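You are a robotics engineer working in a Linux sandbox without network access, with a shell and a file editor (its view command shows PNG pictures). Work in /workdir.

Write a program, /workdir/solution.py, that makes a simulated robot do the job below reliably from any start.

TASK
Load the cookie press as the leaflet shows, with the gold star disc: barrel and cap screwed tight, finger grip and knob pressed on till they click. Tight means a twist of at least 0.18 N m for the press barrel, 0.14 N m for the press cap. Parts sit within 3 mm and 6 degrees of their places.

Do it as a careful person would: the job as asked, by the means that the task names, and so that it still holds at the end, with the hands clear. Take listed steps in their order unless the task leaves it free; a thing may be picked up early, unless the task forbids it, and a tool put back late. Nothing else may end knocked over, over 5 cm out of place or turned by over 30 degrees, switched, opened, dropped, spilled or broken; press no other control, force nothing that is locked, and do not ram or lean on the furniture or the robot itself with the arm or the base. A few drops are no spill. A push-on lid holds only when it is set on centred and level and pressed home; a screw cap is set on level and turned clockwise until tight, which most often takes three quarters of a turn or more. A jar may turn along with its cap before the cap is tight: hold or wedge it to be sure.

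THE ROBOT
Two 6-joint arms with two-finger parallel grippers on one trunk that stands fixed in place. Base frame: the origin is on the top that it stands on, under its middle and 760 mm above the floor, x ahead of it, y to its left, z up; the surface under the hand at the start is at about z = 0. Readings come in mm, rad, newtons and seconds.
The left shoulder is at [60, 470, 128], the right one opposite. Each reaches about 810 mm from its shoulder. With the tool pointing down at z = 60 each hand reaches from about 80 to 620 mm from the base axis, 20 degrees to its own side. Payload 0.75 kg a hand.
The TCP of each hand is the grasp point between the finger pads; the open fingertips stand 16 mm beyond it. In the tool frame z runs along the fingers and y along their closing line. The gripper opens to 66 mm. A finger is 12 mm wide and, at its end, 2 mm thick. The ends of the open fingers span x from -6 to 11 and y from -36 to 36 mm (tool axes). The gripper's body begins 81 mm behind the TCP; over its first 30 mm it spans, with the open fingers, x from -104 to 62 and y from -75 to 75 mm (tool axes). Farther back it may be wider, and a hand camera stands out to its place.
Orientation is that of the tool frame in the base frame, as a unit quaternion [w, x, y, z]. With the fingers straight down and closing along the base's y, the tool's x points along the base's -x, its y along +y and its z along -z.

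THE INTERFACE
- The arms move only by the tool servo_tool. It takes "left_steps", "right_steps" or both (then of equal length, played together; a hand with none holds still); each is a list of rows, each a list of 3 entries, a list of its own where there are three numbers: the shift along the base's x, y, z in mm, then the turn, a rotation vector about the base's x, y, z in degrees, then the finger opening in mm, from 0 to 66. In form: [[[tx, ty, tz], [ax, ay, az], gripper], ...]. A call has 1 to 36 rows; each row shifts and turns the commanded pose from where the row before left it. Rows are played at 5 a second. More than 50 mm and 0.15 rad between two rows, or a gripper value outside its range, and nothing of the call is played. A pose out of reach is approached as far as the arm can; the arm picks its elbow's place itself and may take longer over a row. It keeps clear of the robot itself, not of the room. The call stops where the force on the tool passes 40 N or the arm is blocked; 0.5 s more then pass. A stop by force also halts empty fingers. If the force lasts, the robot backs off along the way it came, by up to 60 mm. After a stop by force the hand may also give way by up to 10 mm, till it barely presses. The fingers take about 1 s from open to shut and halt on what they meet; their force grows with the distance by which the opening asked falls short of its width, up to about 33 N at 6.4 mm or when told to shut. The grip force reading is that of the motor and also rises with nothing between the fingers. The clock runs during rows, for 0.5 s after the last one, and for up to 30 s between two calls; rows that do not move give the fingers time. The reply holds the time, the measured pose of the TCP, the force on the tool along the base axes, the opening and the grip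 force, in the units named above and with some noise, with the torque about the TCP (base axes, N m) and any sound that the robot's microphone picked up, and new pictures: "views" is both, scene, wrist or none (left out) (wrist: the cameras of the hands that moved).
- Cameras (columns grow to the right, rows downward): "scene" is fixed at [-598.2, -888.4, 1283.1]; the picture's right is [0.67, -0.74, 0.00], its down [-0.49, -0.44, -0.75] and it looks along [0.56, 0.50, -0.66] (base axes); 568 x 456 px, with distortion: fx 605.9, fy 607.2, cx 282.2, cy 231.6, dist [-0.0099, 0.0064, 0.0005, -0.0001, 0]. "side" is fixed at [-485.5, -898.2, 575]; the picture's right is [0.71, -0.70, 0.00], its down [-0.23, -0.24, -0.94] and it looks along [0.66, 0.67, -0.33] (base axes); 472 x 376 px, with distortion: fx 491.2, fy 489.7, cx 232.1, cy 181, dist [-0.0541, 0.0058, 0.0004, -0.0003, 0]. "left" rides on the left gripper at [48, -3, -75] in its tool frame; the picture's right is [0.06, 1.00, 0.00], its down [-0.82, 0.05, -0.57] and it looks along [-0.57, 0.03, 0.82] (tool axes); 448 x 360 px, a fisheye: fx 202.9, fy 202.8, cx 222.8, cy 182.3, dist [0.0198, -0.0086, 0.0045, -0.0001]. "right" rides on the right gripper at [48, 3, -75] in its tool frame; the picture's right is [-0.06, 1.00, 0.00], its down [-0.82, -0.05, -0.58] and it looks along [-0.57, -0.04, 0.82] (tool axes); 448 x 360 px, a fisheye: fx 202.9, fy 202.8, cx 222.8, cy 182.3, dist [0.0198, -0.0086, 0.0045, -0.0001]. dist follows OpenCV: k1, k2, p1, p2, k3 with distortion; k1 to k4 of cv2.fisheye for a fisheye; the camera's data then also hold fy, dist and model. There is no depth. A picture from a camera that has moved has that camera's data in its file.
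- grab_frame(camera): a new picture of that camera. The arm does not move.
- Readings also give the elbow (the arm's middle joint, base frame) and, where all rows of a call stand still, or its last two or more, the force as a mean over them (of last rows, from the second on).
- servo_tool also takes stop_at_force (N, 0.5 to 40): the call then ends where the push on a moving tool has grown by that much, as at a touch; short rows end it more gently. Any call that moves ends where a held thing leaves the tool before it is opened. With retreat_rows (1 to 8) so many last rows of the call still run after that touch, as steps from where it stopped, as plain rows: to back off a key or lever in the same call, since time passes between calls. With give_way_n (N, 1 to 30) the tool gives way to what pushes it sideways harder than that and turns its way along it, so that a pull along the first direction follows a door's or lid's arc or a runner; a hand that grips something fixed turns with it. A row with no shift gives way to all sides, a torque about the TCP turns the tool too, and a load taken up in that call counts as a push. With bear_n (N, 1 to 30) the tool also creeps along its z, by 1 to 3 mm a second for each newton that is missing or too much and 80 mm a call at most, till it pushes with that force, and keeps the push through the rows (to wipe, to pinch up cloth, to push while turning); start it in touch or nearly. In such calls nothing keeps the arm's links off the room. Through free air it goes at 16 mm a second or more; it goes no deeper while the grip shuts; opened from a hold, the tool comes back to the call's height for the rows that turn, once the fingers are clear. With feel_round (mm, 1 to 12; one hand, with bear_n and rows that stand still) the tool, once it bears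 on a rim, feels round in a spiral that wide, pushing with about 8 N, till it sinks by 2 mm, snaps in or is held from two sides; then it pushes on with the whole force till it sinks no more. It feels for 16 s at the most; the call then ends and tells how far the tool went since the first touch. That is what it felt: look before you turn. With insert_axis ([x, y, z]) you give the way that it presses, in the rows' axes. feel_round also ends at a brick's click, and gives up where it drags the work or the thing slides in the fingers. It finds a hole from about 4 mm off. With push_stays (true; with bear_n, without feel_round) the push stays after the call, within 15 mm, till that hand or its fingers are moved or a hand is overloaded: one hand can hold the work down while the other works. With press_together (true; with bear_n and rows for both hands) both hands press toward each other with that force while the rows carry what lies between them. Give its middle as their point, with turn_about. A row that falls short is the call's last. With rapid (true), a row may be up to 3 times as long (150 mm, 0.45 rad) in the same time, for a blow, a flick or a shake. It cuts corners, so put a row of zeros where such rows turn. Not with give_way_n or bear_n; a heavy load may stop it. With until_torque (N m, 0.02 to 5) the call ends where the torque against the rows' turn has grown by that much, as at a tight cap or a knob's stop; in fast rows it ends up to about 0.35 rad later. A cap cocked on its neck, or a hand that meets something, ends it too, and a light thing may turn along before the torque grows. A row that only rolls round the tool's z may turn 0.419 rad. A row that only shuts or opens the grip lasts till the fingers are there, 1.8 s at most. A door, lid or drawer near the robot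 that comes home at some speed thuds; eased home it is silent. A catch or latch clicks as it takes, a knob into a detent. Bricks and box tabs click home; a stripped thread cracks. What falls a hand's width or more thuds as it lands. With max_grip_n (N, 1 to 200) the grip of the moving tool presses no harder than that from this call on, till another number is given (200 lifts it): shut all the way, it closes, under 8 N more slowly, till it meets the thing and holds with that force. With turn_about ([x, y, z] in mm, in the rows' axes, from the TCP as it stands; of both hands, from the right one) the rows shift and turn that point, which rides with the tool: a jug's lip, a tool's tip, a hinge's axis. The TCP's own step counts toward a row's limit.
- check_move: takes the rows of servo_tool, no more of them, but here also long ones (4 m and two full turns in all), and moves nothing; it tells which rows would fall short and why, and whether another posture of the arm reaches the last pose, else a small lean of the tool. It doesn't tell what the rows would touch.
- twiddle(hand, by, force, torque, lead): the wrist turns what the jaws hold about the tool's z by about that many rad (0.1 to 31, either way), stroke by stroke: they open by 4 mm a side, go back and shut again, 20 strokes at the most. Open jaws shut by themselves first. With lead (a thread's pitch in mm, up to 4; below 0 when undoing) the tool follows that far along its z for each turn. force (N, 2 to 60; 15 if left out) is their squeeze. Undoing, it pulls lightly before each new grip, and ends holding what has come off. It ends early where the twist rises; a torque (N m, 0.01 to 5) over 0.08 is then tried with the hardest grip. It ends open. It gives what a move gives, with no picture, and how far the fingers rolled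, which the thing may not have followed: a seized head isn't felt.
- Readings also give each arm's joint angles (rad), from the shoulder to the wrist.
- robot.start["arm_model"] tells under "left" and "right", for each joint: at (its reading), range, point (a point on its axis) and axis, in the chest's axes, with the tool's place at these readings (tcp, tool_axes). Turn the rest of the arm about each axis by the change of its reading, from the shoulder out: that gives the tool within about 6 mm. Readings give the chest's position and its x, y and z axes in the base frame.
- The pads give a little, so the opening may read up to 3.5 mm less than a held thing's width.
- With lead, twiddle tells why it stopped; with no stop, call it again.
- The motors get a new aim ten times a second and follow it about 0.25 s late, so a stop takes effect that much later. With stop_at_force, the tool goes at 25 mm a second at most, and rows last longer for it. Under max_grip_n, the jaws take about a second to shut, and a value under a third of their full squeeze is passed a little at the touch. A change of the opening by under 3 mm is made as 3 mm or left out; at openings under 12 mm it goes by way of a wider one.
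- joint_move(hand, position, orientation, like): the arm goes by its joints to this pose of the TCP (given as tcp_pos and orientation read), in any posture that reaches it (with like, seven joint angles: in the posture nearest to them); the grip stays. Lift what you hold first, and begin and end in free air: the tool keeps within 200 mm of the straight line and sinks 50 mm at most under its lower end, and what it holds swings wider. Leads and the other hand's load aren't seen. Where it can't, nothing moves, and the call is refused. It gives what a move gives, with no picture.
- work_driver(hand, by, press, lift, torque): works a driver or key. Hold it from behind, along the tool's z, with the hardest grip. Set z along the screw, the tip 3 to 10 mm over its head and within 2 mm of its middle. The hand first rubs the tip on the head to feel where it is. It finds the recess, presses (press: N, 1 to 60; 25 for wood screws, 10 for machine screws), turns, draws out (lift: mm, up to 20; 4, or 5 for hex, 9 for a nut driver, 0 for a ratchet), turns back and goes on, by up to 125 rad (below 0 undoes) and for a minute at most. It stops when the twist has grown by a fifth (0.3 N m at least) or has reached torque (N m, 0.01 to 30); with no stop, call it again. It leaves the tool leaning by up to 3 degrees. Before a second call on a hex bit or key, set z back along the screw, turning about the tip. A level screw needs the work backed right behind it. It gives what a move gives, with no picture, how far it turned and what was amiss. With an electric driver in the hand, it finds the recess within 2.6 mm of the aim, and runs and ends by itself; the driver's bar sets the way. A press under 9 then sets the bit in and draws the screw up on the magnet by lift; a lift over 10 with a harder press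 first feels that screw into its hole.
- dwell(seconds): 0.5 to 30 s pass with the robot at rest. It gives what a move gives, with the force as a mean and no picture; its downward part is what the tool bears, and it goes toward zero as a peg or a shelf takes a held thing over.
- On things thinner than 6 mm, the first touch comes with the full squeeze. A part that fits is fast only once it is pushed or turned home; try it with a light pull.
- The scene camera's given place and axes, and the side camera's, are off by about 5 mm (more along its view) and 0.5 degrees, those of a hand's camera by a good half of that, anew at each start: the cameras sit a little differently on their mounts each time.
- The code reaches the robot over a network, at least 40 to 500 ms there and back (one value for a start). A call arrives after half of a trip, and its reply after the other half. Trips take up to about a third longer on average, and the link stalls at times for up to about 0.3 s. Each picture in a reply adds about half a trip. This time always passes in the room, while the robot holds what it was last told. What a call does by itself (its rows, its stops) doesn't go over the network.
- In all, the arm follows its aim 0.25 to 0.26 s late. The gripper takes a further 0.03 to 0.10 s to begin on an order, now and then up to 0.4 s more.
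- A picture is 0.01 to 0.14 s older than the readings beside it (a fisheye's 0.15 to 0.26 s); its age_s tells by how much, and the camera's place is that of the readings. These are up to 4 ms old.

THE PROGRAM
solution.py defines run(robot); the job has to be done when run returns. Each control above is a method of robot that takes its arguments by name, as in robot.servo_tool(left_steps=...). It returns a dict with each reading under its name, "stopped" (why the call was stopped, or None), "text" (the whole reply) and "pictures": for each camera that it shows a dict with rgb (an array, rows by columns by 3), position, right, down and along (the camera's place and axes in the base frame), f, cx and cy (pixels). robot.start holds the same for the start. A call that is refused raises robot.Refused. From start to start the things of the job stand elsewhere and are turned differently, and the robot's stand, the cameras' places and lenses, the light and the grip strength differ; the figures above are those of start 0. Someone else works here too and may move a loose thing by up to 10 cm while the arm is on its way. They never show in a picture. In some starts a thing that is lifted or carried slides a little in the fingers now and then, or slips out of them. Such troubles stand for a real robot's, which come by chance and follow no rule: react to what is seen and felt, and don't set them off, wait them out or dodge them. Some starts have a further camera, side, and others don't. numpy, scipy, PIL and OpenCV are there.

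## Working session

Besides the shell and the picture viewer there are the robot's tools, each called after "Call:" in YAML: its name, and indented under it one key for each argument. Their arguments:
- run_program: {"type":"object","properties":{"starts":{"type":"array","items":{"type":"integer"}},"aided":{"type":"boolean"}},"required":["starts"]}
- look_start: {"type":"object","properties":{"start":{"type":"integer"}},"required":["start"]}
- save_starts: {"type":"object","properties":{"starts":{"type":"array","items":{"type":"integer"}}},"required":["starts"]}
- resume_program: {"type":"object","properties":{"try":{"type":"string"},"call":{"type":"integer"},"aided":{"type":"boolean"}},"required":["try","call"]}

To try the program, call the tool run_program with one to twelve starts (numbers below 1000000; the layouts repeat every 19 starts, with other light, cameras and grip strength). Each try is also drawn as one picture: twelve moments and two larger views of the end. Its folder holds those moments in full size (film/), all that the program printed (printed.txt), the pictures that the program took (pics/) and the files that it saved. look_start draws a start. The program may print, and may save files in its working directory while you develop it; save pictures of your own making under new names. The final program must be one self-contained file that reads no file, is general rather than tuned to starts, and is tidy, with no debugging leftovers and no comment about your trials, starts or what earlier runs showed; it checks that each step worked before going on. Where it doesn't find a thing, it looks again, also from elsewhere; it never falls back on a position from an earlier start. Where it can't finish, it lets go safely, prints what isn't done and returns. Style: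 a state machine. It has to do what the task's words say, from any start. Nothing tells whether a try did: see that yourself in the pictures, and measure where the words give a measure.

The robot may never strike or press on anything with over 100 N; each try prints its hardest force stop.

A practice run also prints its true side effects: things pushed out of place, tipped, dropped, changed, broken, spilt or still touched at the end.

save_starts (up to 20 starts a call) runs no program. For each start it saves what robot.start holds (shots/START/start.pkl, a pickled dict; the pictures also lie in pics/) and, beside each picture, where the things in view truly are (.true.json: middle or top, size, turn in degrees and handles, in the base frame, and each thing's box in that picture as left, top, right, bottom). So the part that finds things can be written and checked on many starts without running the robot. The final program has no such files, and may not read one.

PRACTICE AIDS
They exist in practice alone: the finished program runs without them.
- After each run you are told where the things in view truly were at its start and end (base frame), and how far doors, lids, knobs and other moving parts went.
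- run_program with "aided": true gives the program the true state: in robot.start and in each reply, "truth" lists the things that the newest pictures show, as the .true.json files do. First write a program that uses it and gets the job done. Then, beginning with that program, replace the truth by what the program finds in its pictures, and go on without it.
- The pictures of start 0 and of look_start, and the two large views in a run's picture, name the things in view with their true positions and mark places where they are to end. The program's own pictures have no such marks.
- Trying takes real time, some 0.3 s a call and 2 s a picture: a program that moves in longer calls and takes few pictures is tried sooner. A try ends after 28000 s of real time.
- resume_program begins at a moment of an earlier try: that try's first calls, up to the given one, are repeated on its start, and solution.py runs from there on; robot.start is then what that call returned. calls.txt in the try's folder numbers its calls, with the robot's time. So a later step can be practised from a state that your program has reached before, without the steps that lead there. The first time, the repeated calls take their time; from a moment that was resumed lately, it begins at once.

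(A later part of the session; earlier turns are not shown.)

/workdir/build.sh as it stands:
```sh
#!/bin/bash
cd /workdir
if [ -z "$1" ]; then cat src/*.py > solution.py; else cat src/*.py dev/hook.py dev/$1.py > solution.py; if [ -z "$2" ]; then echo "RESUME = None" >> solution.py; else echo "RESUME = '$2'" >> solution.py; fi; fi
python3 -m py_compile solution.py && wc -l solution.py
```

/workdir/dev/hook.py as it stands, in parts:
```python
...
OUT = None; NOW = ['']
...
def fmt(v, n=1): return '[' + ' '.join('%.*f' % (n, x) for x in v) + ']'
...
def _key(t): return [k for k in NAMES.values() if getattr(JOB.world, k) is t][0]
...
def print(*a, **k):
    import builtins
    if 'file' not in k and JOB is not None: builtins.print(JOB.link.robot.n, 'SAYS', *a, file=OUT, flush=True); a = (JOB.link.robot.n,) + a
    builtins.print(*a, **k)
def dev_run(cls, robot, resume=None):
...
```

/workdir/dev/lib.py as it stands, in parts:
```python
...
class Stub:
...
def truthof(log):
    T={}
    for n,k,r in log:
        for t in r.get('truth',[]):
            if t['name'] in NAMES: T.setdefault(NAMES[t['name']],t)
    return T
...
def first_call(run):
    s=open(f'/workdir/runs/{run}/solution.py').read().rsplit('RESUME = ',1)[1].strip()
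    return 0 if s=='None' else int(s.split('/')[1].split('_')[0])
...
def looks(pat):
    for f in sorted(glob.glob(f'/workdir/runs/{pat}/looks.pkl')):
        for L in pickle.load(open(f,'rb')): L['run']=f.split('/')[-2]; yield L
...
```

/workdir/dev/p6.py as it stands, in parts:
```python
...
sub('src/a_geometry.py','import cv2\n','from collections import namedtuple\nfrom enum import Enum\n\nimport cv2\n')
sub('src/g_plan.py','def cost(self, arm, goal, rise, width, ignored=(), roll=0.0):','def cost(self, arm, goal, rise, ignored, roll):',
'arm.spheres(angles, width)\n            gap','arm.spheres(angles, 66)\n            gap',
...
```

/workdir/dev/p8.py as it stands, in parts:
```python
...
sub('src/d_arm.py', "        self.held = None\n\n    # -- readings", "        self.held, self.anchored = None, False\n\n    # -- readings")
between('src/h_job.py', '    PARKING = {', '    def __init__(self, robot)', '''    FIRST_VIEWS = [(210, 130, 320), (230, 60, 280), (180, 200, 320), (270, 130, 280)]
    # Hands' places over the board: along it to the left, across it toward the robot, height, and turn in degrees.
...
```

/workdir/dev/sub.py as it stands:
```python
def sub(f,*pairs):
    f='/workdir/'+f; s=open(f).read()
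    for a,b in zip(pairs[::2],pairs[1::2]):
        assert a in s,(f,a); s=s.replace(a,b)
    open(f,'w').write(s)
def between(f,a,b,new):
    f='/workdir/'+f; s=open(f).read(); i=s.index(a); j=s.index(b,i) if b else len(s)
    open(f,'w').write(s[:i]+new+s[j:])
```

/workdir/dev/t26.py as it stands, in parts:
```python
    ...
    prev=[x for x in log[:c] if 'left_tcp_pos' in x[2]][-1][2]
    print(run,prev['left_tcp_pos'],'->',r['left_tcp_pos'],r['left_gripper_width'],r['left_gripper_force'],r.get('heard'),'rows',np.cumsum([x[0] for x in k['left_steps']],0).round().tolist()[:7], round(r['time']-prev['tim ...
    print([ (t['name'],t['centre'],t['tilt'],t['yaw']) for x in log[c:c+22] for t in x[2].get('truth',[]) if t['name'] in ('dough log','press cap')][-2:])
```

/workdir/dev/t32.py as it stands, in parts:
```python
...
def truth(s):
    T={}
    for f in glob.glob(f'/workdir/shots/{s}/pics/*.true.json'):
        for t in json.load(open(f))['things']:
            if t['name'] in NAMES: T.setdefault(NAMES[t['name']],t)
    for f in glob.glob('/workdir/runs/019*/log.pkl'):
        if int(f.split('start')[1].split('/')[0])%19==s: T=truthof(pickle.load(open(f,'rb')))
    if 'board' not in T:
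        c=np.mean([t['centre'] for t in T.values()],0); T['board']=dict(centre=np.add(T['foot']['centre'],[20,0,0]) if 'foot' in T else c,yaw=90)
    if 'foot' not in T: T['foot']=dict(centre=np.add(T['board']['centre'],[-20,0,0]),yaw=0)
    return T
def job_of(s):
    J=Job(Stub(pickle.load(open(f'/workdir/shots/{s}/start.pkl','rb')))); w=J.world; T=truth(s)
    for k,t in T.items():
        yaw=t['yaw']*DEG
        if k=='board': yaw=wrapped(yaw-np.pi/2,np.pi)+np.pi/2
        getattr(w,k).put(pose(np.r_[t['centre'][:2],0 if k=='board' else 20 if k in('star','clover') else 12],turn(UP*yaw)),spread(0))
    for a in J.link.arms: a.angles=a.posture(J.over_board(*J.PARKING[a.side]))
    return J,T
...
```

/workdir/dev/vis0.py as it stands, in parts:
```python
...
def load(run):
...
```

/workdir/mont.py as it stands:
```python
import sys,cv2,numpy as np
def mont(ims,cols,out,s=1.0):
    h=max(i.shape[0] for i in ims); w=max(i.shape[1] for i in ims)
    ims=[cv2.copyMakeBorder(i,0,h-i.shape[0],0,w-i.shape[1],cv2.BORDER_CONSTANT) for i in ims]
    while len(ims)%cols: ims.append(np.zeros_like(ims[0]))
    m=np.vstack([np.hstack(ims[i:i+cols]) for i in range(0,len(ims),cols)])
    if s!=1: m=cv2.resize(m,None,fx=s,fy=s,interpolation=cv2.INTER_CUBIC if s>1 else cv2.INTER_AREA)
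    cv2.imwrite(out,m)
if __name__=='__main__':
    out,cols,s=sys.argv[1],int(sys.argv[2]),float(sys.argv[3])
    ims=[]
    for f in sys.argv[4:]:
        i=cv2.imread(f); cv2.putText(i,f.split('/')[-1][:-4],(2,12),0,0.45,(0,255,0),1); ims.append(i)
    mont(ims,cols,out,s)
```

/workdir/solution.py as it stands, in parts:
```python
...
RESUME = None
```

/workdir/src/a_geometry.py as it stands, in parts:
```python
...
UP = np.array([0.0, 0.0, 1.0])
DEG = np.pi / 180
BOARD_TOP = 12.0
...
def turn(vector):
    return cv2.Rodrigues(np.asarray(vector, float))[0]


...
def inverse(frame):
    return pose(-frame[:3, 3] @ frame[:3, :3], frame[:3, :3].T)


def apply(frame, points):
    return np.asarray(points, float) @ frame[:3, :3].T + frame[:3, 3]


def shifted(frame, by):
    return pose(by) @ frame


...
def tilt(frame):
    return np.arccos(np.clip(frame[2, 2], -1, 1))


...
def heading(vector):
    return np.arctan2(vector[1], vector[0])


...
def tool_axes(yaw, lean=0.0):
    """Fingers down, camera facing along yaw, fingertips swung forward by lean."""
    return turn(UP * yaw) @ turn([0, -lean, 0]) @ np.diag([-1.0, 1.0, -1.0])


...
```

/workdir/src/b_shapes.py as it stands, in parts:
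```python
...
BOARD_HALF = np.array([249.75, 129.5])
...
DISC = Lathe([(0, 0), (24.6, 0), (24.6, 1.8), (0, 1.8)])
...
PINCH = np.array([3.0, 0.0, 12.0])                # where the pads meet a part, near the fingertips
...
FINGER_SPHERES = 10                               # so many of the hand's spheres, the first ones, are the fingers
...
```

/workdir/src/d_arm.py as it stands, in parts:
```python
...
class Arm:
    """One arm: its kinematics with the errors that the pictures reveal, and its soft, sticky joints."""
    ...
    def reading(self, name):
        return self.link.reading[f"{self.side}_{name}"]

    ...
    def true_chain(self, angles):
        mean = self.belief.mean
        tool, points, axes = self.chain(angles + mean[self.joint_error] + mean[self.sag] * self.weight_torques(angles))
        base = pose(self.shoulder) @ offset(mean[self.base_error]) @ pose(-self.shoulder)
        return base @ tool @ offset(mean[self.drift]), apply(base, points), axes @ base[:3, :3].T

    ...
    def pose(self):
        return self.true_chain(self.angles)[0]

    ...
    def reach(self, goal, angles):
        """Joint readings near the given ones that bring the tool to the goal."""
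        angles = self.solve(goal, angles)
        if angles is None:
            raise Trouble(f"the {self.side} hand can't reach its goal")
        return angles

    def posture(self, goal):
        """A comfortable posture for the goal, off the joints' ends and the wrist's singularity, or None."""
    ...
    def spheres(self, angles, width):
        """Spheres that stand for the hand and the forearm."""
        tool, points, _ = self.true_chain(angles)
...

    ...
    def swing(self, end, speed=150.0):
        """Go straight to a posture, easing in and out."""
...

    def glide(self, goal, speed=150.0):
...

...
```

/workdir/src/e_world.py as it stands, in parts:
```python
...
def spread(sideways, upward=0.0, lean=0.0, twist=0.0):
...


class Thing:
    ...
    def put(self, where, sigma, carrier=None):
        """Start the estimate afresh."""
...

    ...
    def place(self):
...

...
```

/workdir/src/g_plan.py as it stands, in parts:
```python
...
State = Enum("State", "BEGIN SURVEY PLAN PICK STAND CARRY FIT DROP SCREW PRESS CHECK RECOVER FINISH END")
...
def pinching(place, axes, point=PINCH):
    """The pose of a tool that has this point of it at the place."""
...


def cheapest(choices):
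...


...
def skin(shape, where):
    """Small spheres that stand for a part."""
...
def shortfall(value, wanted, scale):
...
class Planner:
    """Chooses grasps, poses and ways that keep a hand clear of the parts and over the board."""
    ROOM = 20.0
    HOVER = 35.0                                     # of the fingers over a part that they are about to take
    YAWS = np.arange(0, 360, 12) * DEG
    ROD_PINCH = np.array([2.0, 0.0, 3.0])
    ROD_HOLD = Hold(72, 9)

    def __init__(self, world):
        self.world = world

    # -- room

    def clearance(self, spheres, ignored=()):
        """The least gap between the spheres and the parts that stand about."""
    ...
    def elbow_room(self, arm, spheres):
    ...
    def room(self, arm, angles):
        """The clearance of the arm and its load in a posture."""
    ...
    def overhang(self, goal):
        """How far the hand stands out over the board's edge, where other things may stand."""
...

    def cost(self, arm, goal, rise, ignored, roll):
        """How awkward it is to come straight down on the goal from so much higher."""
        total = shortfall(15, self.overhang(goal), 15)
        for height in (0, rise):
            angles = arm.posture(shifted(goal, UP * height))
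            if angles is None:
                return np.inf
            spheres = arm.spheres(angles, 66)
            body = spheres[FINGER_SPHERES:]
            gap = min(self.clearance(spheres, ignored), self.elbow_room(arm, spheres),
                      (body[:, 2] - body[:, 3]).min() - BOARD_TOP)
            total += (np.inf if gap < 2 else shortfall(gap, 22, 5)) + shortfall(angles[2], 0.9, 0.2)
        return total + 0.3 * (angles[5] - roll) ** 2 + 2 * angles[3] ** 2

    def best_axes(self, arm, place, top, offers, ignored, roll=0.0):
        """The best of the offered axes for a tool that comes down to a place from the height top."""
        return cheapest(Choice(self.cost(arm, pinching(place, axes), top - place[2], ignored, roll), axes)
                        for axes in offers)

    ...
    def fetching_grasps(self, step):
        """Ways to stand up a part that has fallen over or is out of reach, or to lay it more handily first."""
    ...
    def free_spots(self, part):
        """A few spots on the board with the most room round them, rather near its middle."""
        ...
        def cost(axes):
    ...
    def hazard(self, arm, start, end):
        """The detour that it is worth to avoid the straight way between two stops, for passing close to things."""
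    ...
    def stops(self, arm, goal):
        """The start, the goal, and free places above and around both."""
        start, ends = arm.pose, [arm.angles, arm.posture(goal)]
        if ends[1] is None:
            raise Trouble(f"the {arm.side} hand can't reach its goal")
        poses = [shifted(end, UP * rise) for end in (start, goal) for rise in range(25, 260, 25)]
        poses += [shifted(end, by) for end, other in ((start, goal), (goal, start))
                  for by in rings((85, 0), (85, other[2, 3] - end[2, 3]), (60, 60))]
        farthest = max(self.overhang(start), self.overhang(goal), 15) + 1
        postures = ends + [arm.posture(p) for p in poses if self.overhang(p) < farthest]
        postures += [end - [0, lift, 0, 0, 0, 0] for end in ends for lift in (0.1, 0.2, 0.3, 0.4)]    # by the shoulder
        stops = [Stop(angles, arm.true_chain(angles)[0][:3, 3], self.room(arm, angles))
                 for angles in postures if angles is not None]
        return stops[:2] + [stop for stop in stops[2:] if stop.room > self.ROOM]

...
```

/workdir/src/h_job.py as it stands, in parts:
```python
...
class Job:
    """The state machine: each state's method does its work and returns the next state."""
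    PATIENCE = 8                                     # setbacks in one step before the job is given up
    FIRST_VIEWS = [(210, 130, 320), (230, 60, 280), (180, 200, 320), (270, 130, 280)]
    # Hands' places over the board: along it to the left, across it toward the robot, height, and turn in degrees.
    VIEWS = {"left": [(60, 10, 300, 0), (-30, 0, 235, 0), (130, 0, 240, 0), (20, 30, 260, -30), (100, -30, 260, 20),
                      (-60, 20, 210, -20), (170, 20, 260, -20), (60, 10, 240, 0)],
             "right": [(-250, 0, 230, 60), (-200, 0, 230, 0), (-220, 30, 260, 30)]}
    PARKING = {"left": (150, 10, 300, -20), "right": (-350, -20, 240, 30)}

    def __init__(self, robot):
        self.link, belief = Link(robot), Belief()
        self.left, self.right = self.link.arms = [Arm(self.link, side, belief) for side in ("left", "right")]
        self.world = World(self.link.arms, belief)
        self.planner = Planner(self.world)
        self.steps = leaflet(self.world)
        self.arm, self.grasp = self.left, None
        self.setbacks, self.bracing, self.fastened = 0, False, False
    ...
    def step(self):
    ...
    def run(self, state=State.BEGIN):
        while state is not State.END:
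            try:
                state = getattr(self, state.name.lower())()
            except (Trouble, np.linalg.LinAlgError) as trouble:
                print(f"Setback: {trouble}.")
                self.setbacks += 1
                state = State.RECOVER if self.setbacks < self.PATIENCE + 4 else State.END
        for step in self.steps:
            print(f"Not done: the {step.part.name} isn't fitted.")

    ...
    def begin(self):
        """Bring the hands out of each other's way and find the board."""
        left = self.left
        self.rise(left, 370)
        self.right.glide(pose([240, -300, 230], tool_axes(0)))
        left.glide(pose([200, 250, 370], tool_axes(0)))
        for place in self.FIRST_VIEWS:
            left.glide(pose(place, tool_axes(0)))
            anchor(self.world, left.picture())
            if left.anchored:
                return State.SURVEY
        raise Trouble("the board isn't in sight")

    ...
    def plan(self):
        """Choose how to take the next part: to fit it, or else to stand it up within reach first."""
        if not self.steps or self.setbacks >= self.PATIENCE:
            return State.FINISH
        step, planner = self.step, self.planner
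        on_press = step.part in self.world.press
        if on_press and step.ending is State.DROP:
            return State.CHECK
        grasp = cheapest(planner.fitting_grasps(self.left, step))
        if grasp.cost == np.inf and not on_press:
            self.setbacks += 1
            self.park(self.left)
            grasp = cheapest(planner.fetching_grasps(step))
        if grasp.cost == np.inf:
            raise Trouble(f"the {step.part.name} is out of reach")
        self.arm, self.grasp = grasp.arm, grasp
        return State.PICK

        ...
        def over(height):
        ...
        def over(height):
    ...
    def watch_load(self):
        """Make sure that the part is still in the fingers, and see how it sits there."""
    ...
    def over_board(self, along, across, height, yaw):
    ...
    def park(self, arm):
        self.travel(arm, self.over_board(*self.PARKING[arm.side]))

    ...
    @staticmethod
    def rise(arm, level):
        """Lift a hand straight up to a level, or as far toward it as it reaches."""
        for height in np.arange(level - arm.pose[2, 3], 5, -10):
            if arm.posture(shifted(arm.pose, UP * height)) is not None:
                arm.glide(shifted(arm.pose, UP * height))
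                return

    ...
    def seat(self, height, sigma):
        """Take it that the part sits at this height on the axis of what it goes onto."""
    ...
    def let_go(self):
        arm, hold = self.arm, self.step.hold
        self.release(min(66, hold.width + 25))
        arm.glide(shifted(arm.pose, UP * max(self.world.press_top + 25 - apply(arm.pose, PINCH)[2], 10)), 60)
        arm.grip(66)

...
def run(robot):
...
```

```bash
cd /workdir; cat > dev/sim.py <<'EOF'
from t32 import *
import collections, t32
LAY={}
for f in sorted(glob.glob('/workdir/runs/0[12]*/looks.pkl')):
    s=int(f.split('start')[1].split('/')[0])%19
    if s not in LAY and f.split('/')[-2][:3]>='019' and not _os.path.exists('/workdir/dev/lay.pkl'):
        T=truthof(pickle.load(open(f.replace('looks','log'),'rb')))
        if len(T)==10 and first_call(f.split('/')[-2])==0: LAY[s]=T
EOF
cat > dev/sim.py <<'EOF'
import os,sys,collections,pickle,glob,time
import t32, lib
from lib import *
from t32 import job_of
if not os.path.exists('/workdir/dev/lay.pkl'):
    LAY={}
    for f in sorted(glob.glob('/workdir/runs/019*/log.pkl')+glob.glob('/workdir/runs/021*/log.pkl')):
        s=int(f.split('start')[1].split('/')[0])%19; T=truthof(pickle.load(open(f,'rb')))
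        if len(T)==10: LAY[s]=T
    print('from runs',sorted(LAY))
    for s in range(19):
        if s not in LAY: LAY[s]=t32.truth(s)
    pickle.dump(LAY,open('/workdir/dev/lay.pkl','wb'))
LAY=pickle.load(open('/workdir/dev/lay.pkl','rb')); t32.truth=lambda s: LAY[s]
S=dict(J=None,least=99,travel=False)
def follow(s,path):
    if S['travel']: S['least']=min([S['least']]+[S['J'].planner.room(s,a) for a in path])
    s.angles=path[-1]
Arm.follow=follow; Arm.play=lambda *a,**k:None
def grip(s,o,f=None):
    J=S['J']; s.link.reading[s.side+'_gripper_width']=o or (9 if J.bracing and s is J.right else J.grasp.hold.width)
Arm.grip=grip
Arm.creep=lambda s,g,p: setattr(s,'angles',s.reach(g,s.angles))
Job.look=lambda s,arm: {p:1 for p in s.world.parts}
def sink(s,over,point,end,*a):
    s.arm.angles=s.arm.reach(over(max(end,-14 if s.step.ending is not State.DROP else -99)),s.arm.angles); return False
Job.sink=sink
_t=Job.travel
def travel(s,*a):
    S['travel']=True
    try: _t(s,*a)
    finally: S['travel']=False
Job.travel=travel
Job.survey=lambda s: State.PLAN
def stroke(s): s.arm.angles=s.arm.angles.copy(); s.arm.angles[5]=R.uniform(-2.6,2.6); return True
Job.turn_stroke=stroke; Job.ease_off=lambda s:None
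_p=Job.press
def press(s): s.link.heard='snap'; return _p(s)
Job.press=press
_c=Job.check
def check(s):
    s.seat(s.step.seat,spread(0)); n=s.step.part.name[:4]; r=_c(s); OUT.append('%s:%.0f/r%.0f'%(n,s.grasp.cost,S['least'])); S['least']=99; return r
Job.check=check
_pl=Job.plan
def plan(s):
    if s.steps and s.step.part is S.get('victim'):
        p=S.pop('victim'); p=s.world.foot if R.random()<.15 else p
        for _ in range(200):
            a=R.uniform(0,6.3); P=shifted(p.pose,R.uniform(60,100)*np.array([np.cos(a),np.sin(a),0]))@pose(axes=turn(UP*R.uniform(-.5,.5)))
            loc=apply(inverse(s.world.board.pose),P[:3,3])[:2]
            if s.planner.clearance(skin(p.shape,P),[p]+(s.world.press if p is s.world.foot else []))>8 and (abs(loc)<BOARD_HALF-20).all():
                if p.shape is DISC: P[2,3]=12
                p.put(P,spread(0)); OUT.append('MOVE %s %s'%(p.name,fmt(P[:2,3],0))); break
    return _pl(s)
Job.plan=plan
_s=Job.stand
def stand(s): OUT.append('STAND-'+s.arm.side); return _s(s)
Job.stand=stand
lib.print=lambda *a,**k: OUT.append('<'+' '.join(a)+'>')
import builtins
for seed in range(*map(int,sys.argv[1:4])):
    R=np.random.default_rng(seed); J,T=job_of(seed%19); S['J']=J; OUT=[]; t0=time.time()
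    if len(T)<10: continue
    for a in J.link.arms: a.anchored=True
    S['victim']=J.steps[R.integers(7)].part if seed>=19 else None
    J.run(State.PLAN)
    builtins.print(seed,'%.0fs'%(time.time()-t0),*[o for i,o in enumerate(OUT) if o not in OUT[:i] and 'Not done' not in o],'LEFT %d'%len(J.steps) if J.steps else '',flush=True)
EOF
cd dev; export OMP_NUM_THREADS=1; python3 sim.py 0 1 && (python3 sim.py 1 19 2 > /tmp/s1 2>&1 & python3 sim.py 2 19 2 > /tmp/s2 2>&1; wait; cat /tmp/s1 /tmp/s2)
```

```text
from runs [0, 1, 2, 3, 4, 5, 6, 7, 8, 9, 11, 14, 16]
0 17s star:0/r27 barr:0/r21 doug:0/r19 plun:4/r21 cap:1/r20 fing:11/r13 knob:7/r19 
1 22s star:0/r28 barr:0/r21 doug:0/r22 plun:2/r19 cap:0/r26 fing:13/r11 knob:7/r19 
3 22s star:0/r26 barr:0/r21 doug:0/r22 plun:2/r20 cap:0/r22 fing:12/r12 knob:8/r19 
5 19s star:0/r26 barr:0/r21 doug:0/r19 plun:3/r21 cap:0/r19 fing:12/r12 knob:4/r18 
7 16s star:0/r26 barr:0/r21 doug:0/r20 plun:4/r21 cap:1/r20 fing:13/r11 knob:7/r19 
9 19s star:0/r26 barr:0/r21 doug:0/r19 plun:2/r20 cap:0/r21 fing:12/r12 knob:4/r18 
11 26s star:0/r26 barr:0/r21 doug:0/r19 plun:0/r21 cap:0/r21 fing:13/r11 knob:1/r7 
13 21s star:1/r26 barr:0/r21 doug:0/r22 plun:0/r20 cap:0/r23 fing:12/r11 knob:2/r14 
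2 21s star:0/r28 barr:0/r21 doug:0/r22 plun:2/r20 cap:0/r24 fing:13/r11 knob:7/r20 
4 26s star:0/r26 barr:0/r21 doug:0/r22 plun:0/r20 cap:0/r23 fing:13/r12 knob:2/r1 
6 24s star:0/r26 barr:0/r21 doug:0/r22 plun:0/r20 cap:0/r19 fing:11/r12 knob:2/r12 
8 26s star:0/r26 barr:0/r21 doug:0/r22 plun:0/r18 cap:0/r18 fing:12/r12 knob:2/r-3 
14 26s star:0/r26 barr:0/r21 doug:0/r18 plun:0/r20 cap:0/r22 fing:12/r12 knob:2/r-3 
16 25s star:0/r26 barr:0/r20 doug:0/r19 plun:1/r18 cap:0/r19 fing:12/r12 knob:2/r2 
```

```bash
cd /workdir/dev; python3 - <<'EOF'
s=open('sim.py').read()
s=s.replace("""    if S['travel']: S['least']=min([S['least']]+[S['J'].planner.room(s,a) for a in path])
""","""    if S['travel']:
        r=[S['J'].planner.room(s,a) for a in path]; S['least']=min([S['least']]+r)
        if min(r)<8: i=int(np.argmin(r)); OUT.append('{%s %d/%d %s at %s}'%(s.side,i,len(r),terms(S['J'].planner,s,path[i]),fmt(s.true_chain(path[i])[0][:3,3],0)))
""")
s=s.replace("def follow(","""def terms(P,arm,angles):
    sp=arm.spheres(angles,arm.width)
    if arm.held is not None: sp=np.vstack([sp, skin(arm.held.shape, arm.true_chain(angles)[0] @ arm.held.relative)])
    per={KEY[p.name]:P.clearance(sp,[q for q in P.world.parts if q is not p]) for p in P.world.known_parts if p is not arm.held}
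    k=min(per,key=per.get)
    return '%s %.0f elbow %.0f ground %.0f'%(k,per[k],P.elbow_room(arm,sp),(sp[:,2]-sp[:,3]).min()-BOARD_TOP)
def follow(""")
open('sim.py','w').write(s)
EOF
export OMP_NUM_THREADS=1; python3 sim.py 8 9 & python3 sim.py 14 15; wait
```

```text
14 24s star:0/r28 barr:0/r21 doug:0/r18 plun:0/r20 cap:0/r22 fing:12/r12 {left 0/6 foot 100 elbow -3 ground 180 at [215 -102 229]} knob:2/r-3 
8 25s star:0/r28 barr:0/r21 doug:0/r22 plun:0/r18 cap:0/r18 fing:12/r12 {left 0/8 foot 100 elbow -3 ground 189 at [265 -79 238]} knob:2/r-3 
```

```bash
cd /workdir/dev; python3 - <<'EOF'
import json,glob,pickle
LAY=pickle.load(open('lay.pkl','rb'))
N={'baking board','cookie press foot','star disc','clover disc','press barrel','dough log','press plunger','press cap','finger grip','plunger knob'}
for s in range(19):
    T={}
    for f in glob.glob(f'/workdir/shots/{s}/pics/*.true.json'):
        for t in json.load(open(f))['things']: T.setdefault(t['name'],t)
    b=LAY[s]['board']
    print(s,'board',[int(x) for x in b['centre'][:2]],int(b['yaw']),'|',*['%s %s h%d;'%(k[:8],[int(x) for x in t['centre'][:2]],t['foot_top_z'][1]) for k,t in T.items() if k not in N and 'centre' in t and 'foot_top_z' in t])
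EOF
```

```text
0 board [232, 15] -97 | bottle s [402, 380] h318; glass wa [402, 380] h305; beach st [584, 394] h174; glass gl [568, 325] h245; pine con [498, 519] h72;
1 board [230, 65] -80 | bottle s [307, 450] h318; glass wa [307, 450] h305; beach st [451, 433] h191; cup of r [400, -491] h52;
2 board [240, 49] -86 | bottle s [354, 442] h318; cup of r [339, -504] h52; cream ju [501, -589] h145; orange h [304, -370] h53; fruit pl [323, -334] h22; walnut [301, -634] h39;
3 board [208, 48] -85 | bottle s [308, 406] h318; glass wa [308, 406] h305; orange h [350, -368] h51; cup of r [332, -540] h52; cream ju [498, -618] h145; fruit pl [310, -371] h22;
4 board [222, 104] -89 | bottle s [346, 463] h318; cream ju [473, -570] h145; cup of r [312, -482] h52; glass wa [346, 463] h305; beach st [512, 381] h199; orange h [341, -312] h51;
5 board [242, 32] -100 | bottle s [421, 384] h318; glass wa [421, 384] h305; glass gl [584, 323] h245; orange h [254, -341] h53; cut glas [539, 543] h111;
6 board [242, 97] -84 | bottle s [333, 463] h318; cup of r [401, -480] h52; beach st [471, 487] h201; glass wa [333, 463] h305; orange h [355, -350] h53; walnut [375, -614] h39;
7 board [229, 8] -96 | bottle s [396, 378] h318; glass wa [396, 378] h305; beach st [532, 329] h191;
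8 board [208, 116] -79 | beach st [422, 484] h191; glass wa [287, 570] h281; cup of r [376, -441] h52; glass gl [452, 487] h245;
9 board [243, 71] -92 | bottle s [367, 417] h318; cup of r [348, -529] h52; orange h [314, -395] h53; cream ju [510, -615] h145; fruit pl [333, -360] h22;
10 board [200, 79] 90 | bottle s [318, 473] h318; cream ju [469, -557] h145; cup of r [306, -473] h52; glass wa [318, 473] h305; beach st [457, 486] h201; orange h [330, -302] h51;
11 board [210, 113] -93 | cream ju [427, -572] h145; cup of r [270, -477] h52; orange h [307, -308] h51; walnut [259, -626] h39; juice gl [529, -275] h94;
12 board [220, 80] -87 | bottle s [349, 454] h318; glass wa [349, 454] h305; beach st [488, 415] h191;
13 board [232, 99] 90 | bottle s [315, 466] h318; glass wa [315, 466] h305; cup of r [386, -477] h52; cream ju [556, -547] h145; orange h [339, -347] h53; walnut [360, -610] h39;
14 board [199, 98] -91 | bottle s [330, 485] h318; beach st [469, 446] h191; cream ju [444, -550] h145; glass wa [330, 485] h305;
15 board [260, 93] 90 | cream ju [416, -583] h145; bottle s [440, 458] h318; cup of r [269, -472] h52; orange h [322, -308] h51; juice gl [547, -298] h94; walnut [243, -620] h39;
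16 board [270, 106] -96 | bottle s [435, 455] h318; cream ju [435, -587] h145; glass wa [435, 455] h305; cup of r [286, -479] h52; orange h [335, -314] h51;
17 board [210, 40] 90 | bottle s [278, 419] h318; beach st [422, 406] h191; glass wa [278, 419] h305; glass gl [452, 410] h245;
18 board [218, 115] 90 | bottle s [321, 475] h318; glass wa [321, 475] h305; beach st [491, 401] h199; glass gl [493, 445] h245; cream ju [502, -551] h145;
```

```bash
cd /workdir; cat > /tmp/p.py <<'EOF'
import sys; sys.path.insert(0,'/workdir/dev')
from sub import *
sub('src/h_job.py','''    PARKING = {"left": (150, 10, 300, -20), "right": (-350, -20, 240, 30)}
''','''    RIGHT_REST = pose([270, -400, 240], tool_axes(0))
''','self.right.glide(pose([240, -300, 230], tool_axes(0)))','self.right.glide(self.RIGHT_REST)',
'self.travel(arm, self.over_board(*self.PARKING[arm.side]))','self.travel(arm, self.RIGHT_REST if arm is self.right else self.over_board(150, 10, 300, -20))')
sub('dev/t32.py',"a.posture(J.over_board(*J.PARKING[a.side]))","a.posture(J.RIGHT_REST if a is J.right else J.over_board(150,10,300,-20))")
EOF
python3 /tmp/p.py; cd dev; python3 - <<'EOF'
from t32 import *
for s in range(19):
    st=pickle.load(open(f'/workdir/shots/{s}/start.pkl','rb')); J=Job(Stub(st)); r=J.right
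    print(s,st['right_tcp_pos'],st['left_tcp_pos'],fmt(r.reach(J.RIGHT_REST,r.angles),2), r.posture(J.RIGHT_REST) is not None)
print(r.limits)
EOF
export OMP_NUM_THREADS=1; (timeout 550 python3 sim.py 19 200 2 > /tmp/s1 2>&1 & timeout 550 python3 sim.py 20 200 2 > /tmp/s2 2>&1; wait; cat /tmp/s1 /tmp/s2 | sed -E 's/ (star|barr|doug|plun|cap|fing|knob):([0-9]|1[0-4])\/r[1-9][0-9]//g')
```

```text
0 [287.9, -12.5, 224.2] [403.1, 391.8, 257.8] [0.32 -0.45 1.97 0.00 1.62 0.32] True
1 [396.3, -470.5, 274.6] [252.9, 375.3, 279.6] [0.32 -0.45 1.97 0.00 1.63 0.32] True
2 [395.3, -471.1, 203.3] [293.1, 298.4, 341.1] [0.32 -0.45 1.97 0.00 1.62 0.32] True
3 [395.8, -470.6, 203.2] [248.8, 336.2, 260.1] [0.32 -0.45 1.97 0.00 1.63 0.32] True
4 [394.9, -470.6, 203.1] [306.9, 326.5, 285.4] [0.32 -0.45 1.97 0.00 1.62 0.32] True
5 [287.3, -25.4, 224.9] [310.8, 279.8, 248.6] [0.32 -0.45 1.97 0.00 1.63 0.32] True
6 [395.4, -469.5, 203.5] [347.4, 476.1, 311.1] [0.32 -0.45 1.97 0.00 1.62 0.32] True
7 [283.7, -54.2, 272.0] [312.4, 278.0, 252.3] [0.32 -0.45 1.97 0.00 1.62 0.32] True
8 [396.1, -469.6, 266.9] [296.3, 389.2, 272.4] [0.32 -0.45 1.97 0.00 1.63 0.32] True
9 [395.1, -470.9, 202.7] [304.9, 287.2, 344.2] [0.32 -0.45 1.97 0.00 1.63 0.32] True
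10 [395.1, -470.8, 202.6] [294.7, 376.0, 318.5] [0.32 -0.45 1.97 0.00 1.63 0.32] True
11 [395.1, -470.0, 203.3] [283.0, 309.1, 352.9] [0.32 -0.45 1.97 0.00 1.62 0.32] True
12 [289.2, 2.3, 224.3] [277.3, 312.8, 310.6] [0.32 -0.45 1.97 0.00 1.62 0.32] True
13 [396.6, -469.5, 278.9] [229.0, 351.0, 283.4] [0.32 -0.45 1.97 0.00 1.63 0.32] True
14 [395.2, -470.6, 203.5] [375.1, 422.8, 281.2] [0.32 -0.45 1.97 0.00 1.62 0.32] True
15 [395.1, -469.9, 202.8] [298.8, 293.0, 306.6] [0.32 -0.45 1.97 0.00 1.63 0.32] True
16 [395.1, -469.0, 203.1] [332.8, 349.8, 250.6] [0.32 -0.45 1.97 0.00 1.63 0.32] True
17 [395.9, -470.5, 247.5] [332.1, 360.5, 252.0] [0.32 -0.45 1.97 0.00 1.62 0.32] True
18 [395.7, -470.6, 253.8] [346.6, 458.8, 259.6] [0.32 -0.45 1.97 0.00 1.62 0.32] True
[[-3.05  3.05]
 [-1.82  1.22]
 [ 0.03  3.11]
 [-3.05  3.05]
 [-1.83  2.2 ]
 [-3.05  3.05]]
19 18s MOVE cap [216 -58] cap:21/r9 
21 20s MOVE dough [226 190] 
23 23s MOVE star disc [180 250] 
25 21s MOVE plunger [274 23] 
27 23s MOVE star disc [158 248] 
33 20s MOVE knob [150 -126] 
35 18s MOVE star disc [287 178] 
39 22s MOVE knob [296 -37] 
41 20s MOVE foot [233 -36] <Setback: the left hand can't reach its goal.> LEFT 3
43 19s MOVE foot [224 -35] plun:17/r21 <Setback: the left hand can't reach its goal.> LEFT 3
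45 15s MOVE knob [135 -205] 
47 18s MOVE star disc [141 79] 
49 21s MOVE star disc [205 185] 
51 22s MOVE dough [273 220] 
57 16s MOVE star disc [240 115] 
59 16s MOVE finger grip [328 119] 
61 21s MOVE dough [231 230] 
63 22s MOVE plunger [247 -24] 
65 22s MOVE barrel [186 200] 
71 20s MOVE knob [232 -48] 
73 20s MOVE finger grip [366 157] 
77 23s MOVE star disc [180 230] 
79 33s MOVE foot [226 -13] STAND-right knob:2/r8 
81 20s MOVE star disc [249 103] 
83 16s MOVE finger grip [321 -92] 
85 23s MOVE cap [208 -85] 
20 21s MOVE knob [231 -100] 
22 18s MOVE finger grip [260 115] 
24 20s MOVE dough [352 180] 
26 18s MOVE knob [266 -126] knob:15/r14 
28 20s MOVE cap [231 -25] 
30 22s MOVE star disc [199 263] 
32 20s MOVE knob [238 -27] 
38 16s MOVE barrel [233 151] 
40 20s MOVE plunger [329 -135] 
42 22s MOVE star disc [226 191] star:19/r15 
44 20s MOVE cap [249 -31] 
46 20s MOVE plunger [221 -63] 
52 20s MOVE foot [248 106] 
54 17s MOVE foot [194 78] 
58 20s MOVE plunger [245 -27] 
60 16s MOVE foot [131 92] 
62 19s MOVE plunger [216 -76] 
64 14s MOVE foot [169 96] 
66 21s MOVE knob [165 -120] 
68 20s MOVE plunger [202 -31] 
70 22s MOVE cap [261 -34] 
76 18s MOVE plunger [185 -155] 
78 18s MOVE finger grip [287 129] 
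80 22s MOVE knob [221 -19] 
82 16s MOVE finger grip [293 198] 
84 25s MOVE cap [212 -50] 
90 23s MOVE cap [99 -100] 
```

```bash
cd /workdir/dev; cat >> sim.py <<'EOF'
EOF
sed -i 's/^import builtins/import builtins,traceback\n_ti=Trouble.__init__\ndef ti(s,*a): _ti(s,*a); OUT.append("@"+">".join(f.name for f in traceback.extract_stack()[2:-1]))\nTrouble.__init__=ti/' sim.py; export OMP_NUM_THREADS=1; python3 sim.py 41 42 & python3 sim.py 43 44; wait
```

```text
43 20s star:0/r28 barr:0/r21 doug:0/r19 MOVE foot [224 -35] plun:17/r21 @screw>let_go>glide>reach <Setback: the left hand can't reach its goal.> LEFT 3
41 20s star:0/r28 barr:0/r21 doug:0/r22 plun:2/r20 MOVE foot [233 -36] @screw>let_go>glide>reach <Setback: the left hand can't reach its goal.> LEFT 3
```

```bash
cd /workdir; cat > /tmp/p.py <<'EOF'
import sys; sys.path.insert(0,'/workdir/dev')
from sub import *
sub('src/h_job.py','''        arm.glide(shifted(arm.pose, UP * max(self.world.press_top + 25 - apply(arm.pose, PINCH)[2], 10)), 60)
''','''        self.rise(arm, self.world.press_top + 37, 60)
''','def rise(arm, level):','def rise(arm, level, speed=150):','''                arm.glide(shifted(arm.pose, UP * height))
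''','''                arm.glide(shifted(arm.pose, UP * height), speed)
''')
sub('dev/sim.py','R.random()<.15',"R.random()<float(os.environ.get('FOOT',.15))")
EOF
python3 /tmp/p.py; cd dev; export OMP_NUM_THREADS=1 FOOT=1; (timeout 400 python3 sim.py 39 200 2 > /tmp/s1 2>&1 & timeout 400 python3 sim.py 20 200 2 > /tmp/s2 2>&1; wait; cat /tmp/s1 /tmp/s2 | sed -E 's/ (star|barr|doug|plun|cap|fing|knob):([0-9]|1[0-4])\/r[1-9][0-9]//g' | grep -vE '\] $')
```

```text
41 44s MOVE foot [233 -36] STAND-right @stand>stand>travel>travel>route <Setback: the right hand finds no free way.> LEFT 1
43 28s MOVE foot [224 -35] plun:17/r21 @pick>travel>travel>route <Setback: the left hand finds no free way.> LEFT 1
49 52s MOVE foot [126 110] @fit>brace>travel>travel>route>stops <Setback: the right hand can't reach its goal.> STAND-left LEFT 1
57 19s MOVE foot [131 -10] {left 6/7 barrel 3 elbow 180 ground 58 at [148 -85 87]} cap:42/r3 
79 33s MOVE foot [226 -13] STAND-right knob:2/r8 
22 19s MOVE foot [221 -6] {left 3/4 grip 2 elbow 141 ground 61 at [239 -153 89]} knob:35/r2 
26 33s MOVE foot [242 -65] STAND-right 
28 32s MOVE foot [240 -0] @pick>travel>travel>route <Setback: the left hand finds no free way.> LEFT 1
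```

```bash
cd /workdir/dev; python3 - <<'EOF'
s=open('sim.py').read()
s=s.replace("for seed in range(","""_r=Planner.route
def route(P,arm,goal,l):
    try: return _r(P,arm,goal,l)
    except Trouble:
        if os.environ.get('WHY'):
            St=P.stops(arm,goal); builtins.print(len(St),'yaw %.0f lean %.0f'%(heading(-goal[:3,0])/DEG,180-tilt(goal)/DEG))
            for s in St[:2]: builtins.print('  ',fmt(s.place,0),fmt(s.angles,2),'room %.1f'%s.room,terms(P,arm,s.angles))
            for s in St[2:]: builtins.print('    ',fmt(s.place,0),'%.0f'%s.room,'from start %.0f to goal %.0f'%(P.hazard(arm,St[0],s),P.hazard(arm,s,St[1]))) if s.place[1]<St[1].place[1]+90 else None
            for l in (.1,.2,.3,.4,.5): a=St[1].angles-[0,l,0,0,0,0]; builtins.print(l,fmt(arm.true_chain(a)[0][:3,3],0),terms(P,arm,a))
            sys.exit()
        raise
Planner.route=route
for seed in range(""")
open('sim.py','w').write(s)
EOF
export OMP_NUM_THREADS=1 FOOT=1 WHY=1; python3 sim.py 28 29 > /tmp/s1 & python3 sim.py 43 44; wait; cat /tmp/s1
```

```text
21 yaw -24 lean 40
   [223 -33 249] [1.26 0.38 1.02 -0.00 1.39 -0.00] room 32.4 plunger 32 elbow 213 ground 220
   [220 -171 89] [1.50 1.06 0.45 -0.63 1.32 1.14] room 3.2 grip 3 elbow 130 ground 61
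     [263 -97 249] 53 from start 0 to goal inf
     [220 -165 219] 43 from start 0 to goal inf
     [219 -153 283] 79 from start 0 to goal inf
     [217 -135 346] 100 from start 0 to goal inf
0.1 [220 -171 155] grip 18 elbow 129 ground 124
0.2 [220 -165 219] plunger 43 elbow 123 ground 186
0.3 [219 -153 283] plunger 79 elbow 126 ground 248
0.4 [217 -135 346] foot 100 elbow 140 ground 279
0.5 [216 -110 406] foot 100 elbow 176 ground 301
23 yaw -12 lean 40
   [240 -1 249] [1.20 0.42 0.92 0.01 1.63 -0.05] room 32.4 plunger 32 elbow 222 ground 220
   [253 -134 89] [1.45 0.97 0.62 -0.67 1.35 1.33] room 3.5 grip 3 elbow 155 ground 61
     [295 -60 249] 56 from start 0 to goal inf
     [253 -49 249] 30 from start 0 to goal inf
     [252 -129 214] 41 from start 0 to goal inf
     [251 -118 275] 72 from start 0 to goal inf
     [249 -100 335] 100 from start 0 to goal inf
0.1 [253 -135 152] grip 16 elbow 141 ground 121
0.2 [252 -129 214] plunger 41 elbow 130 ground 180
0.3 [251 -118 275] plunger 72 elbow 141 ground 238
0.4 [249 -100 335] foot 100 elbow 165 ground 296
0.5 [246 -77 392] foot 100 elbow 198 ground 318
```

```bash
cd /workdir; cat > /tmp/p.py <<'EOF'
import sys; sys.path.insert(0,'/workdir/dev')
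from sub import *
sub('src/h_job.py','''        if grasp.cost == np.inf and not on_press:
            self.setbacks += 1
            self.park(self.left)
            grasp = cheapest(planner.fetching_grasps(step))
''','''        bother = grasp.cost + (40 if self.setbacks == self.PATIENCE // 2 else -4 * self.setbacks)
        if bother > 22 and not on_press:
            self.setbacks += 1
            self.park(self.left)
            grasp = cheapest([grasp._replace(cost=bother - 15), *planner.fetching_grasps(step)])
''','"""Choose how to take the next part: to fit it, or else to stand it up within reach first."""','"""Choose how to take the next part: to fit it or, where it lies badly, to stand it elsewhere first."""')
EOF
python3 /tmp/p.py; cat > dev/e12.py <<'EOF'
LEFT0=[[403.1,391.8,257.8],[252.9,375.3,279.6],[293.1,298.4,341.1],[248.8,336.2,260.1],[306.9,326.5,285.4],[310.8,279.8,248.6],[347.4,476.1,311.1],[312.4,278.0,252.3],[296.3,389.2,272.4],[304.9,287.2,344.2],[294.7,376.0,318.5],[283.0,309.1,352.9],[277.3,312.8,310.6],[229.0,351.0,283.4],[375.1,422.8,281.2],[298.8,293.0,306.6],[332.8,349.8,250.6],[332.1,360.5,252.0],[346.6,458.8,259.6]]
ALL='star barrel dough plunger cap grip knob'.split()
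FAULTS={1:{k:(30,0,0) for k in ALL}, 3:dict(star=(0,0,1),plunger=(0,0,0),knob=(0,0,0)), 4:dict(barrel=(10,40,1),knob=(20,70,1)), 5:dict(dough=(10,45,1),plunger=(20,65,1)),
        9:dict(star=(0,0,0),cap=(40,70,1),grip=(60,70,1)), 2:{k:(80,0,0) for k in ALL}}
def run(robot):
    layout=int(np.linalg.norm(np.subtract(LEFT0,robot.start['left_tcp_pos']),axis=1).argmin())
    faults=dict(FAULTS.get(layout,{})) if RESUME is None else {}
    print('layout',layout)
    old=Job.carry
    def carry(s):
        f=faults.pop(_key(s.step.part),None)
        if f:
            arm=s.arm; s.rise(arm,arm.pose[2,3]+f[0]+6)
            if f[2]:
                spot=s.planner.free_spots(s.step.part)[0]; place=np.r_[spot[:2],apply(arm.pose,PINCH)[2]]
                lean=np.pi-tilt(arm.pose); lean=lean+f[1]*DEG if lean+f[1]*DEG<75*DEG else lean-f[1]*DEG
                c=s.planner.best_axes(arm,place,place[2]+30,[tool_axes(y,lean) for y in Planner.YAWS],[s.step.part])
                if c.cost<np.inf:
                    for a in s.planner.route(arm,pinching(place,c.axes),np.inf): arm.swing(a)
            print('INJECT',s.step.part.name,f); arm.grip(66); s.rise(arm,arm.pose[2,3]+60); arm.grip(0); s.watch_load()
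        return old(s)
    Job.carry=carry
    dev_run(Job, robot, RESUME)
EOF
./build.sh e12; cd dev; export OMP_NUM_THREADS=1 FOOT=1; python3 sim.py 28 29 > /tmp/s1 & python3 sim.py 43 44; wait; cat /tmp/s1; python3 - <<'EOF'
import pickle,numpy as np
exec(open('e12.py').read().split('\n')[0])
for s in range(38,48):
    st=pickle.load(open(f'/workdir/runs/021_start{s}/log.pkl','rb'))[0][2]; d=np.linalg.norm(np.subtract(LEFT0,st['left_tcp_pos']),axis=1); print(s%19,d.argmin(),d.min().round(1),end=' | ')
EOF
df -h /workdir | tail -1
```

```text
2019 solution.py
43 29s star:0/r28 barr:0/r21 doug:0/r19 MOVE foot [224 -35] plun:17/r21 cap:10/r18 fing:3/r20 STAND-right knob:2/r12 
28 58s star:0/r28 barr:0/r21 doug:0/r19 plun:2/r20 MOVE foot [240 -0] cap:9/r17 fing:2/r23 @pick>travel>travel>route>route <Setback: the left hand finds no free way.> LEFT 1
0 9 15.5 | 1 4 32.3 | 2 4 28.3 | 3 6 44.8 | 4 8 20.4 | 5 9 73.3 | 6 10 34.2 | 7 7 62.8 | 8 6 39.0 | 9 9 3.0 | /dev/vda        252G  4.6G   77G   6% /
```

```bash
cd /workdir/dev; python3 - <<'EOF'
import re
s=open('e12.py').read().split('\n',1)[1]
s=s.replace("layout=int(np.linalg.norm(np.subtract(LEFT0,robot.start['left_tcp_pos']),axis=1).argmin())","layout=layout_of(robot.start)")
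head='''def layout_of(start):
    import json, glob
    T={t['name']:t['centre'] for t in start['truth'] if 'centre' in t}; d=[]
    for s in range(19):
        U={t['name']:t['centre'] for f in glob.glob(f'/workdir/shots/{s}/pics/*.true.json') for t in json.load(open(f))['things'] if 'centre' in t}
        d.append(np.median([np.linalg.norm(np.subtract(T[k],U[k])) for k in T if k in U] or [999]))
    return int(np.argmin(d))
'''
open('e12.py','w').write(head+s)
import pickle,numpy as np
exec(head.replace('int(np.argmin(d))','int(np.argmin(d)),np.sort(d)[:2].round()'))
for s in range(38,48): print(s%19,layout_of(pickle.load(open(f'/workdir/runs/021_start{s}/log.pkl','rb'))[0][2]))
s=open('sim.py').read()
s=s.replace("_r=Planner.route","""_f=Planner.fetching_grasps
def fg(P,step):
    g=list(_f(P,step)); OUT.append('fetch? '+' '.join('%s %.0f'%(a.side,cheapest(x for x in g if x.arm is a).cost) for a in P.world.arms)); return g
Planner.fetching_grasps=fg
_r=Planner.route""")
open('sim.py','w').write(s)
EOF
export OMP_NUM_THREADS=1 FOOT=1; python3 sim.py 28 29
```

```text
0 (0, array([0., 8.]))
1 (1, array([ 0., 28.]))
2 (2, array([ 0., 26.]))
3 (3, array([ 0., 17.]))
4 (4, array([ 0., 17.]))
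5 (5, array([ 0., 20.]))
6 (6, array([ 0., 11.]))
7 (7, array([0., 7.]))
8 (8, array([ 0., 23.]))
9 (9, array([ 0., 28.]))
28 58s star:0/r28 barr:0/r21 doug:0/r19 plun:2/r20 MOVE foot [240 -0] cap:9/r17 fing:2/r23 fetch? left 21 right 22 @pick>travel>travel>route>route <Setback: the left hand finds no free way.> LEFT 1
```

```bash
cd /workdir; cat > /tmp/p.py <<'EOF'
import sys; sys.path.insert(0,'/workdir/dev')
from sub import *
between('src/g_plan.py','    def cost(self, arm, goal, rise','    def best_axes(','''    def cost(self, arm, goal, rise, ignored, roll):
        """How awkward it is to come straight down on the goal from so much higher."""
        low = arm.posture(goal)
        high = None if low is None else arm.posture(shifted(goal, UP * rise))
        if high is None:
            return np.inf
        gap = np.inf
        for angles in (low, (low + high) / 2, high, high + 0.04 * self.SHOULDER_LIFT):
            spheres = arm.spheres(angles, 66)
            body = spheres[FINGER_SPHERES:]
            gap = min(gap, self.clearance(spheres, ignored), self.elbow_room(arm, spheres),
                      (body[:, 2] - body[:, 3]).min() - BOARD_TOP)
            if gap < 2:
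                return np.inf
        return (shortfall(gap, 22, 4) + shortfall(15, self.overhang(goal), 15) + shortfall(low[2], 0.9, 0.2) +
                shortfall(high[2], 0.9, 0.2) + 0.3 * (high[5] - roll) ** 2 + 2 * high[3] ** 2)

''')
sub('src/g_plan.py','postures += [end - [0, lift, 0, 0, 0, 0] for end in ends for lift in (0.1, 0.2, 0.3, 0.4)]    # by the shoulder','postures += [end + lift * self.SHOULDER_LIFT for end in ends for lift in (0.1, 0.2, 0.3, 0.4)]',
'''    YAWS = np''','''    SHOULDER_LIFT = np.array([0, -1, 0, 0, 0, 0])    # raises the hand even at the end of its reach
    YAWS = np''')
EOF
python3 /tmp/p.py; cd dev; export OMP_NUM_THREADS=1; FOOT=1 python3 sim.py 28 29 > /tmp/s1 & python3 sim.py 7 9; wait; cat /tmp/s1; cd ..; ./build.sh e12
```

```text
7 18s star:0/r27 barr:0/r21 doug:0/r20 plun:4/r21 cap:1/r20 fing:14/r11 knob:7/r19 
8 23s star:0/r26 barr:0/r21 doug:0/r22 plun:0/r18 cap:0/r18 fing:13/r12 knob:2/r20 
28 32s star:0/r28 barr:0/r21 doug:0/r19 plun:2/r20 MOVE foot [240 -0] cap:9/r17 fing:2/r23 fetch? left 45 right 24 STAND-right knob:4/r19 
2029 solution.py
```

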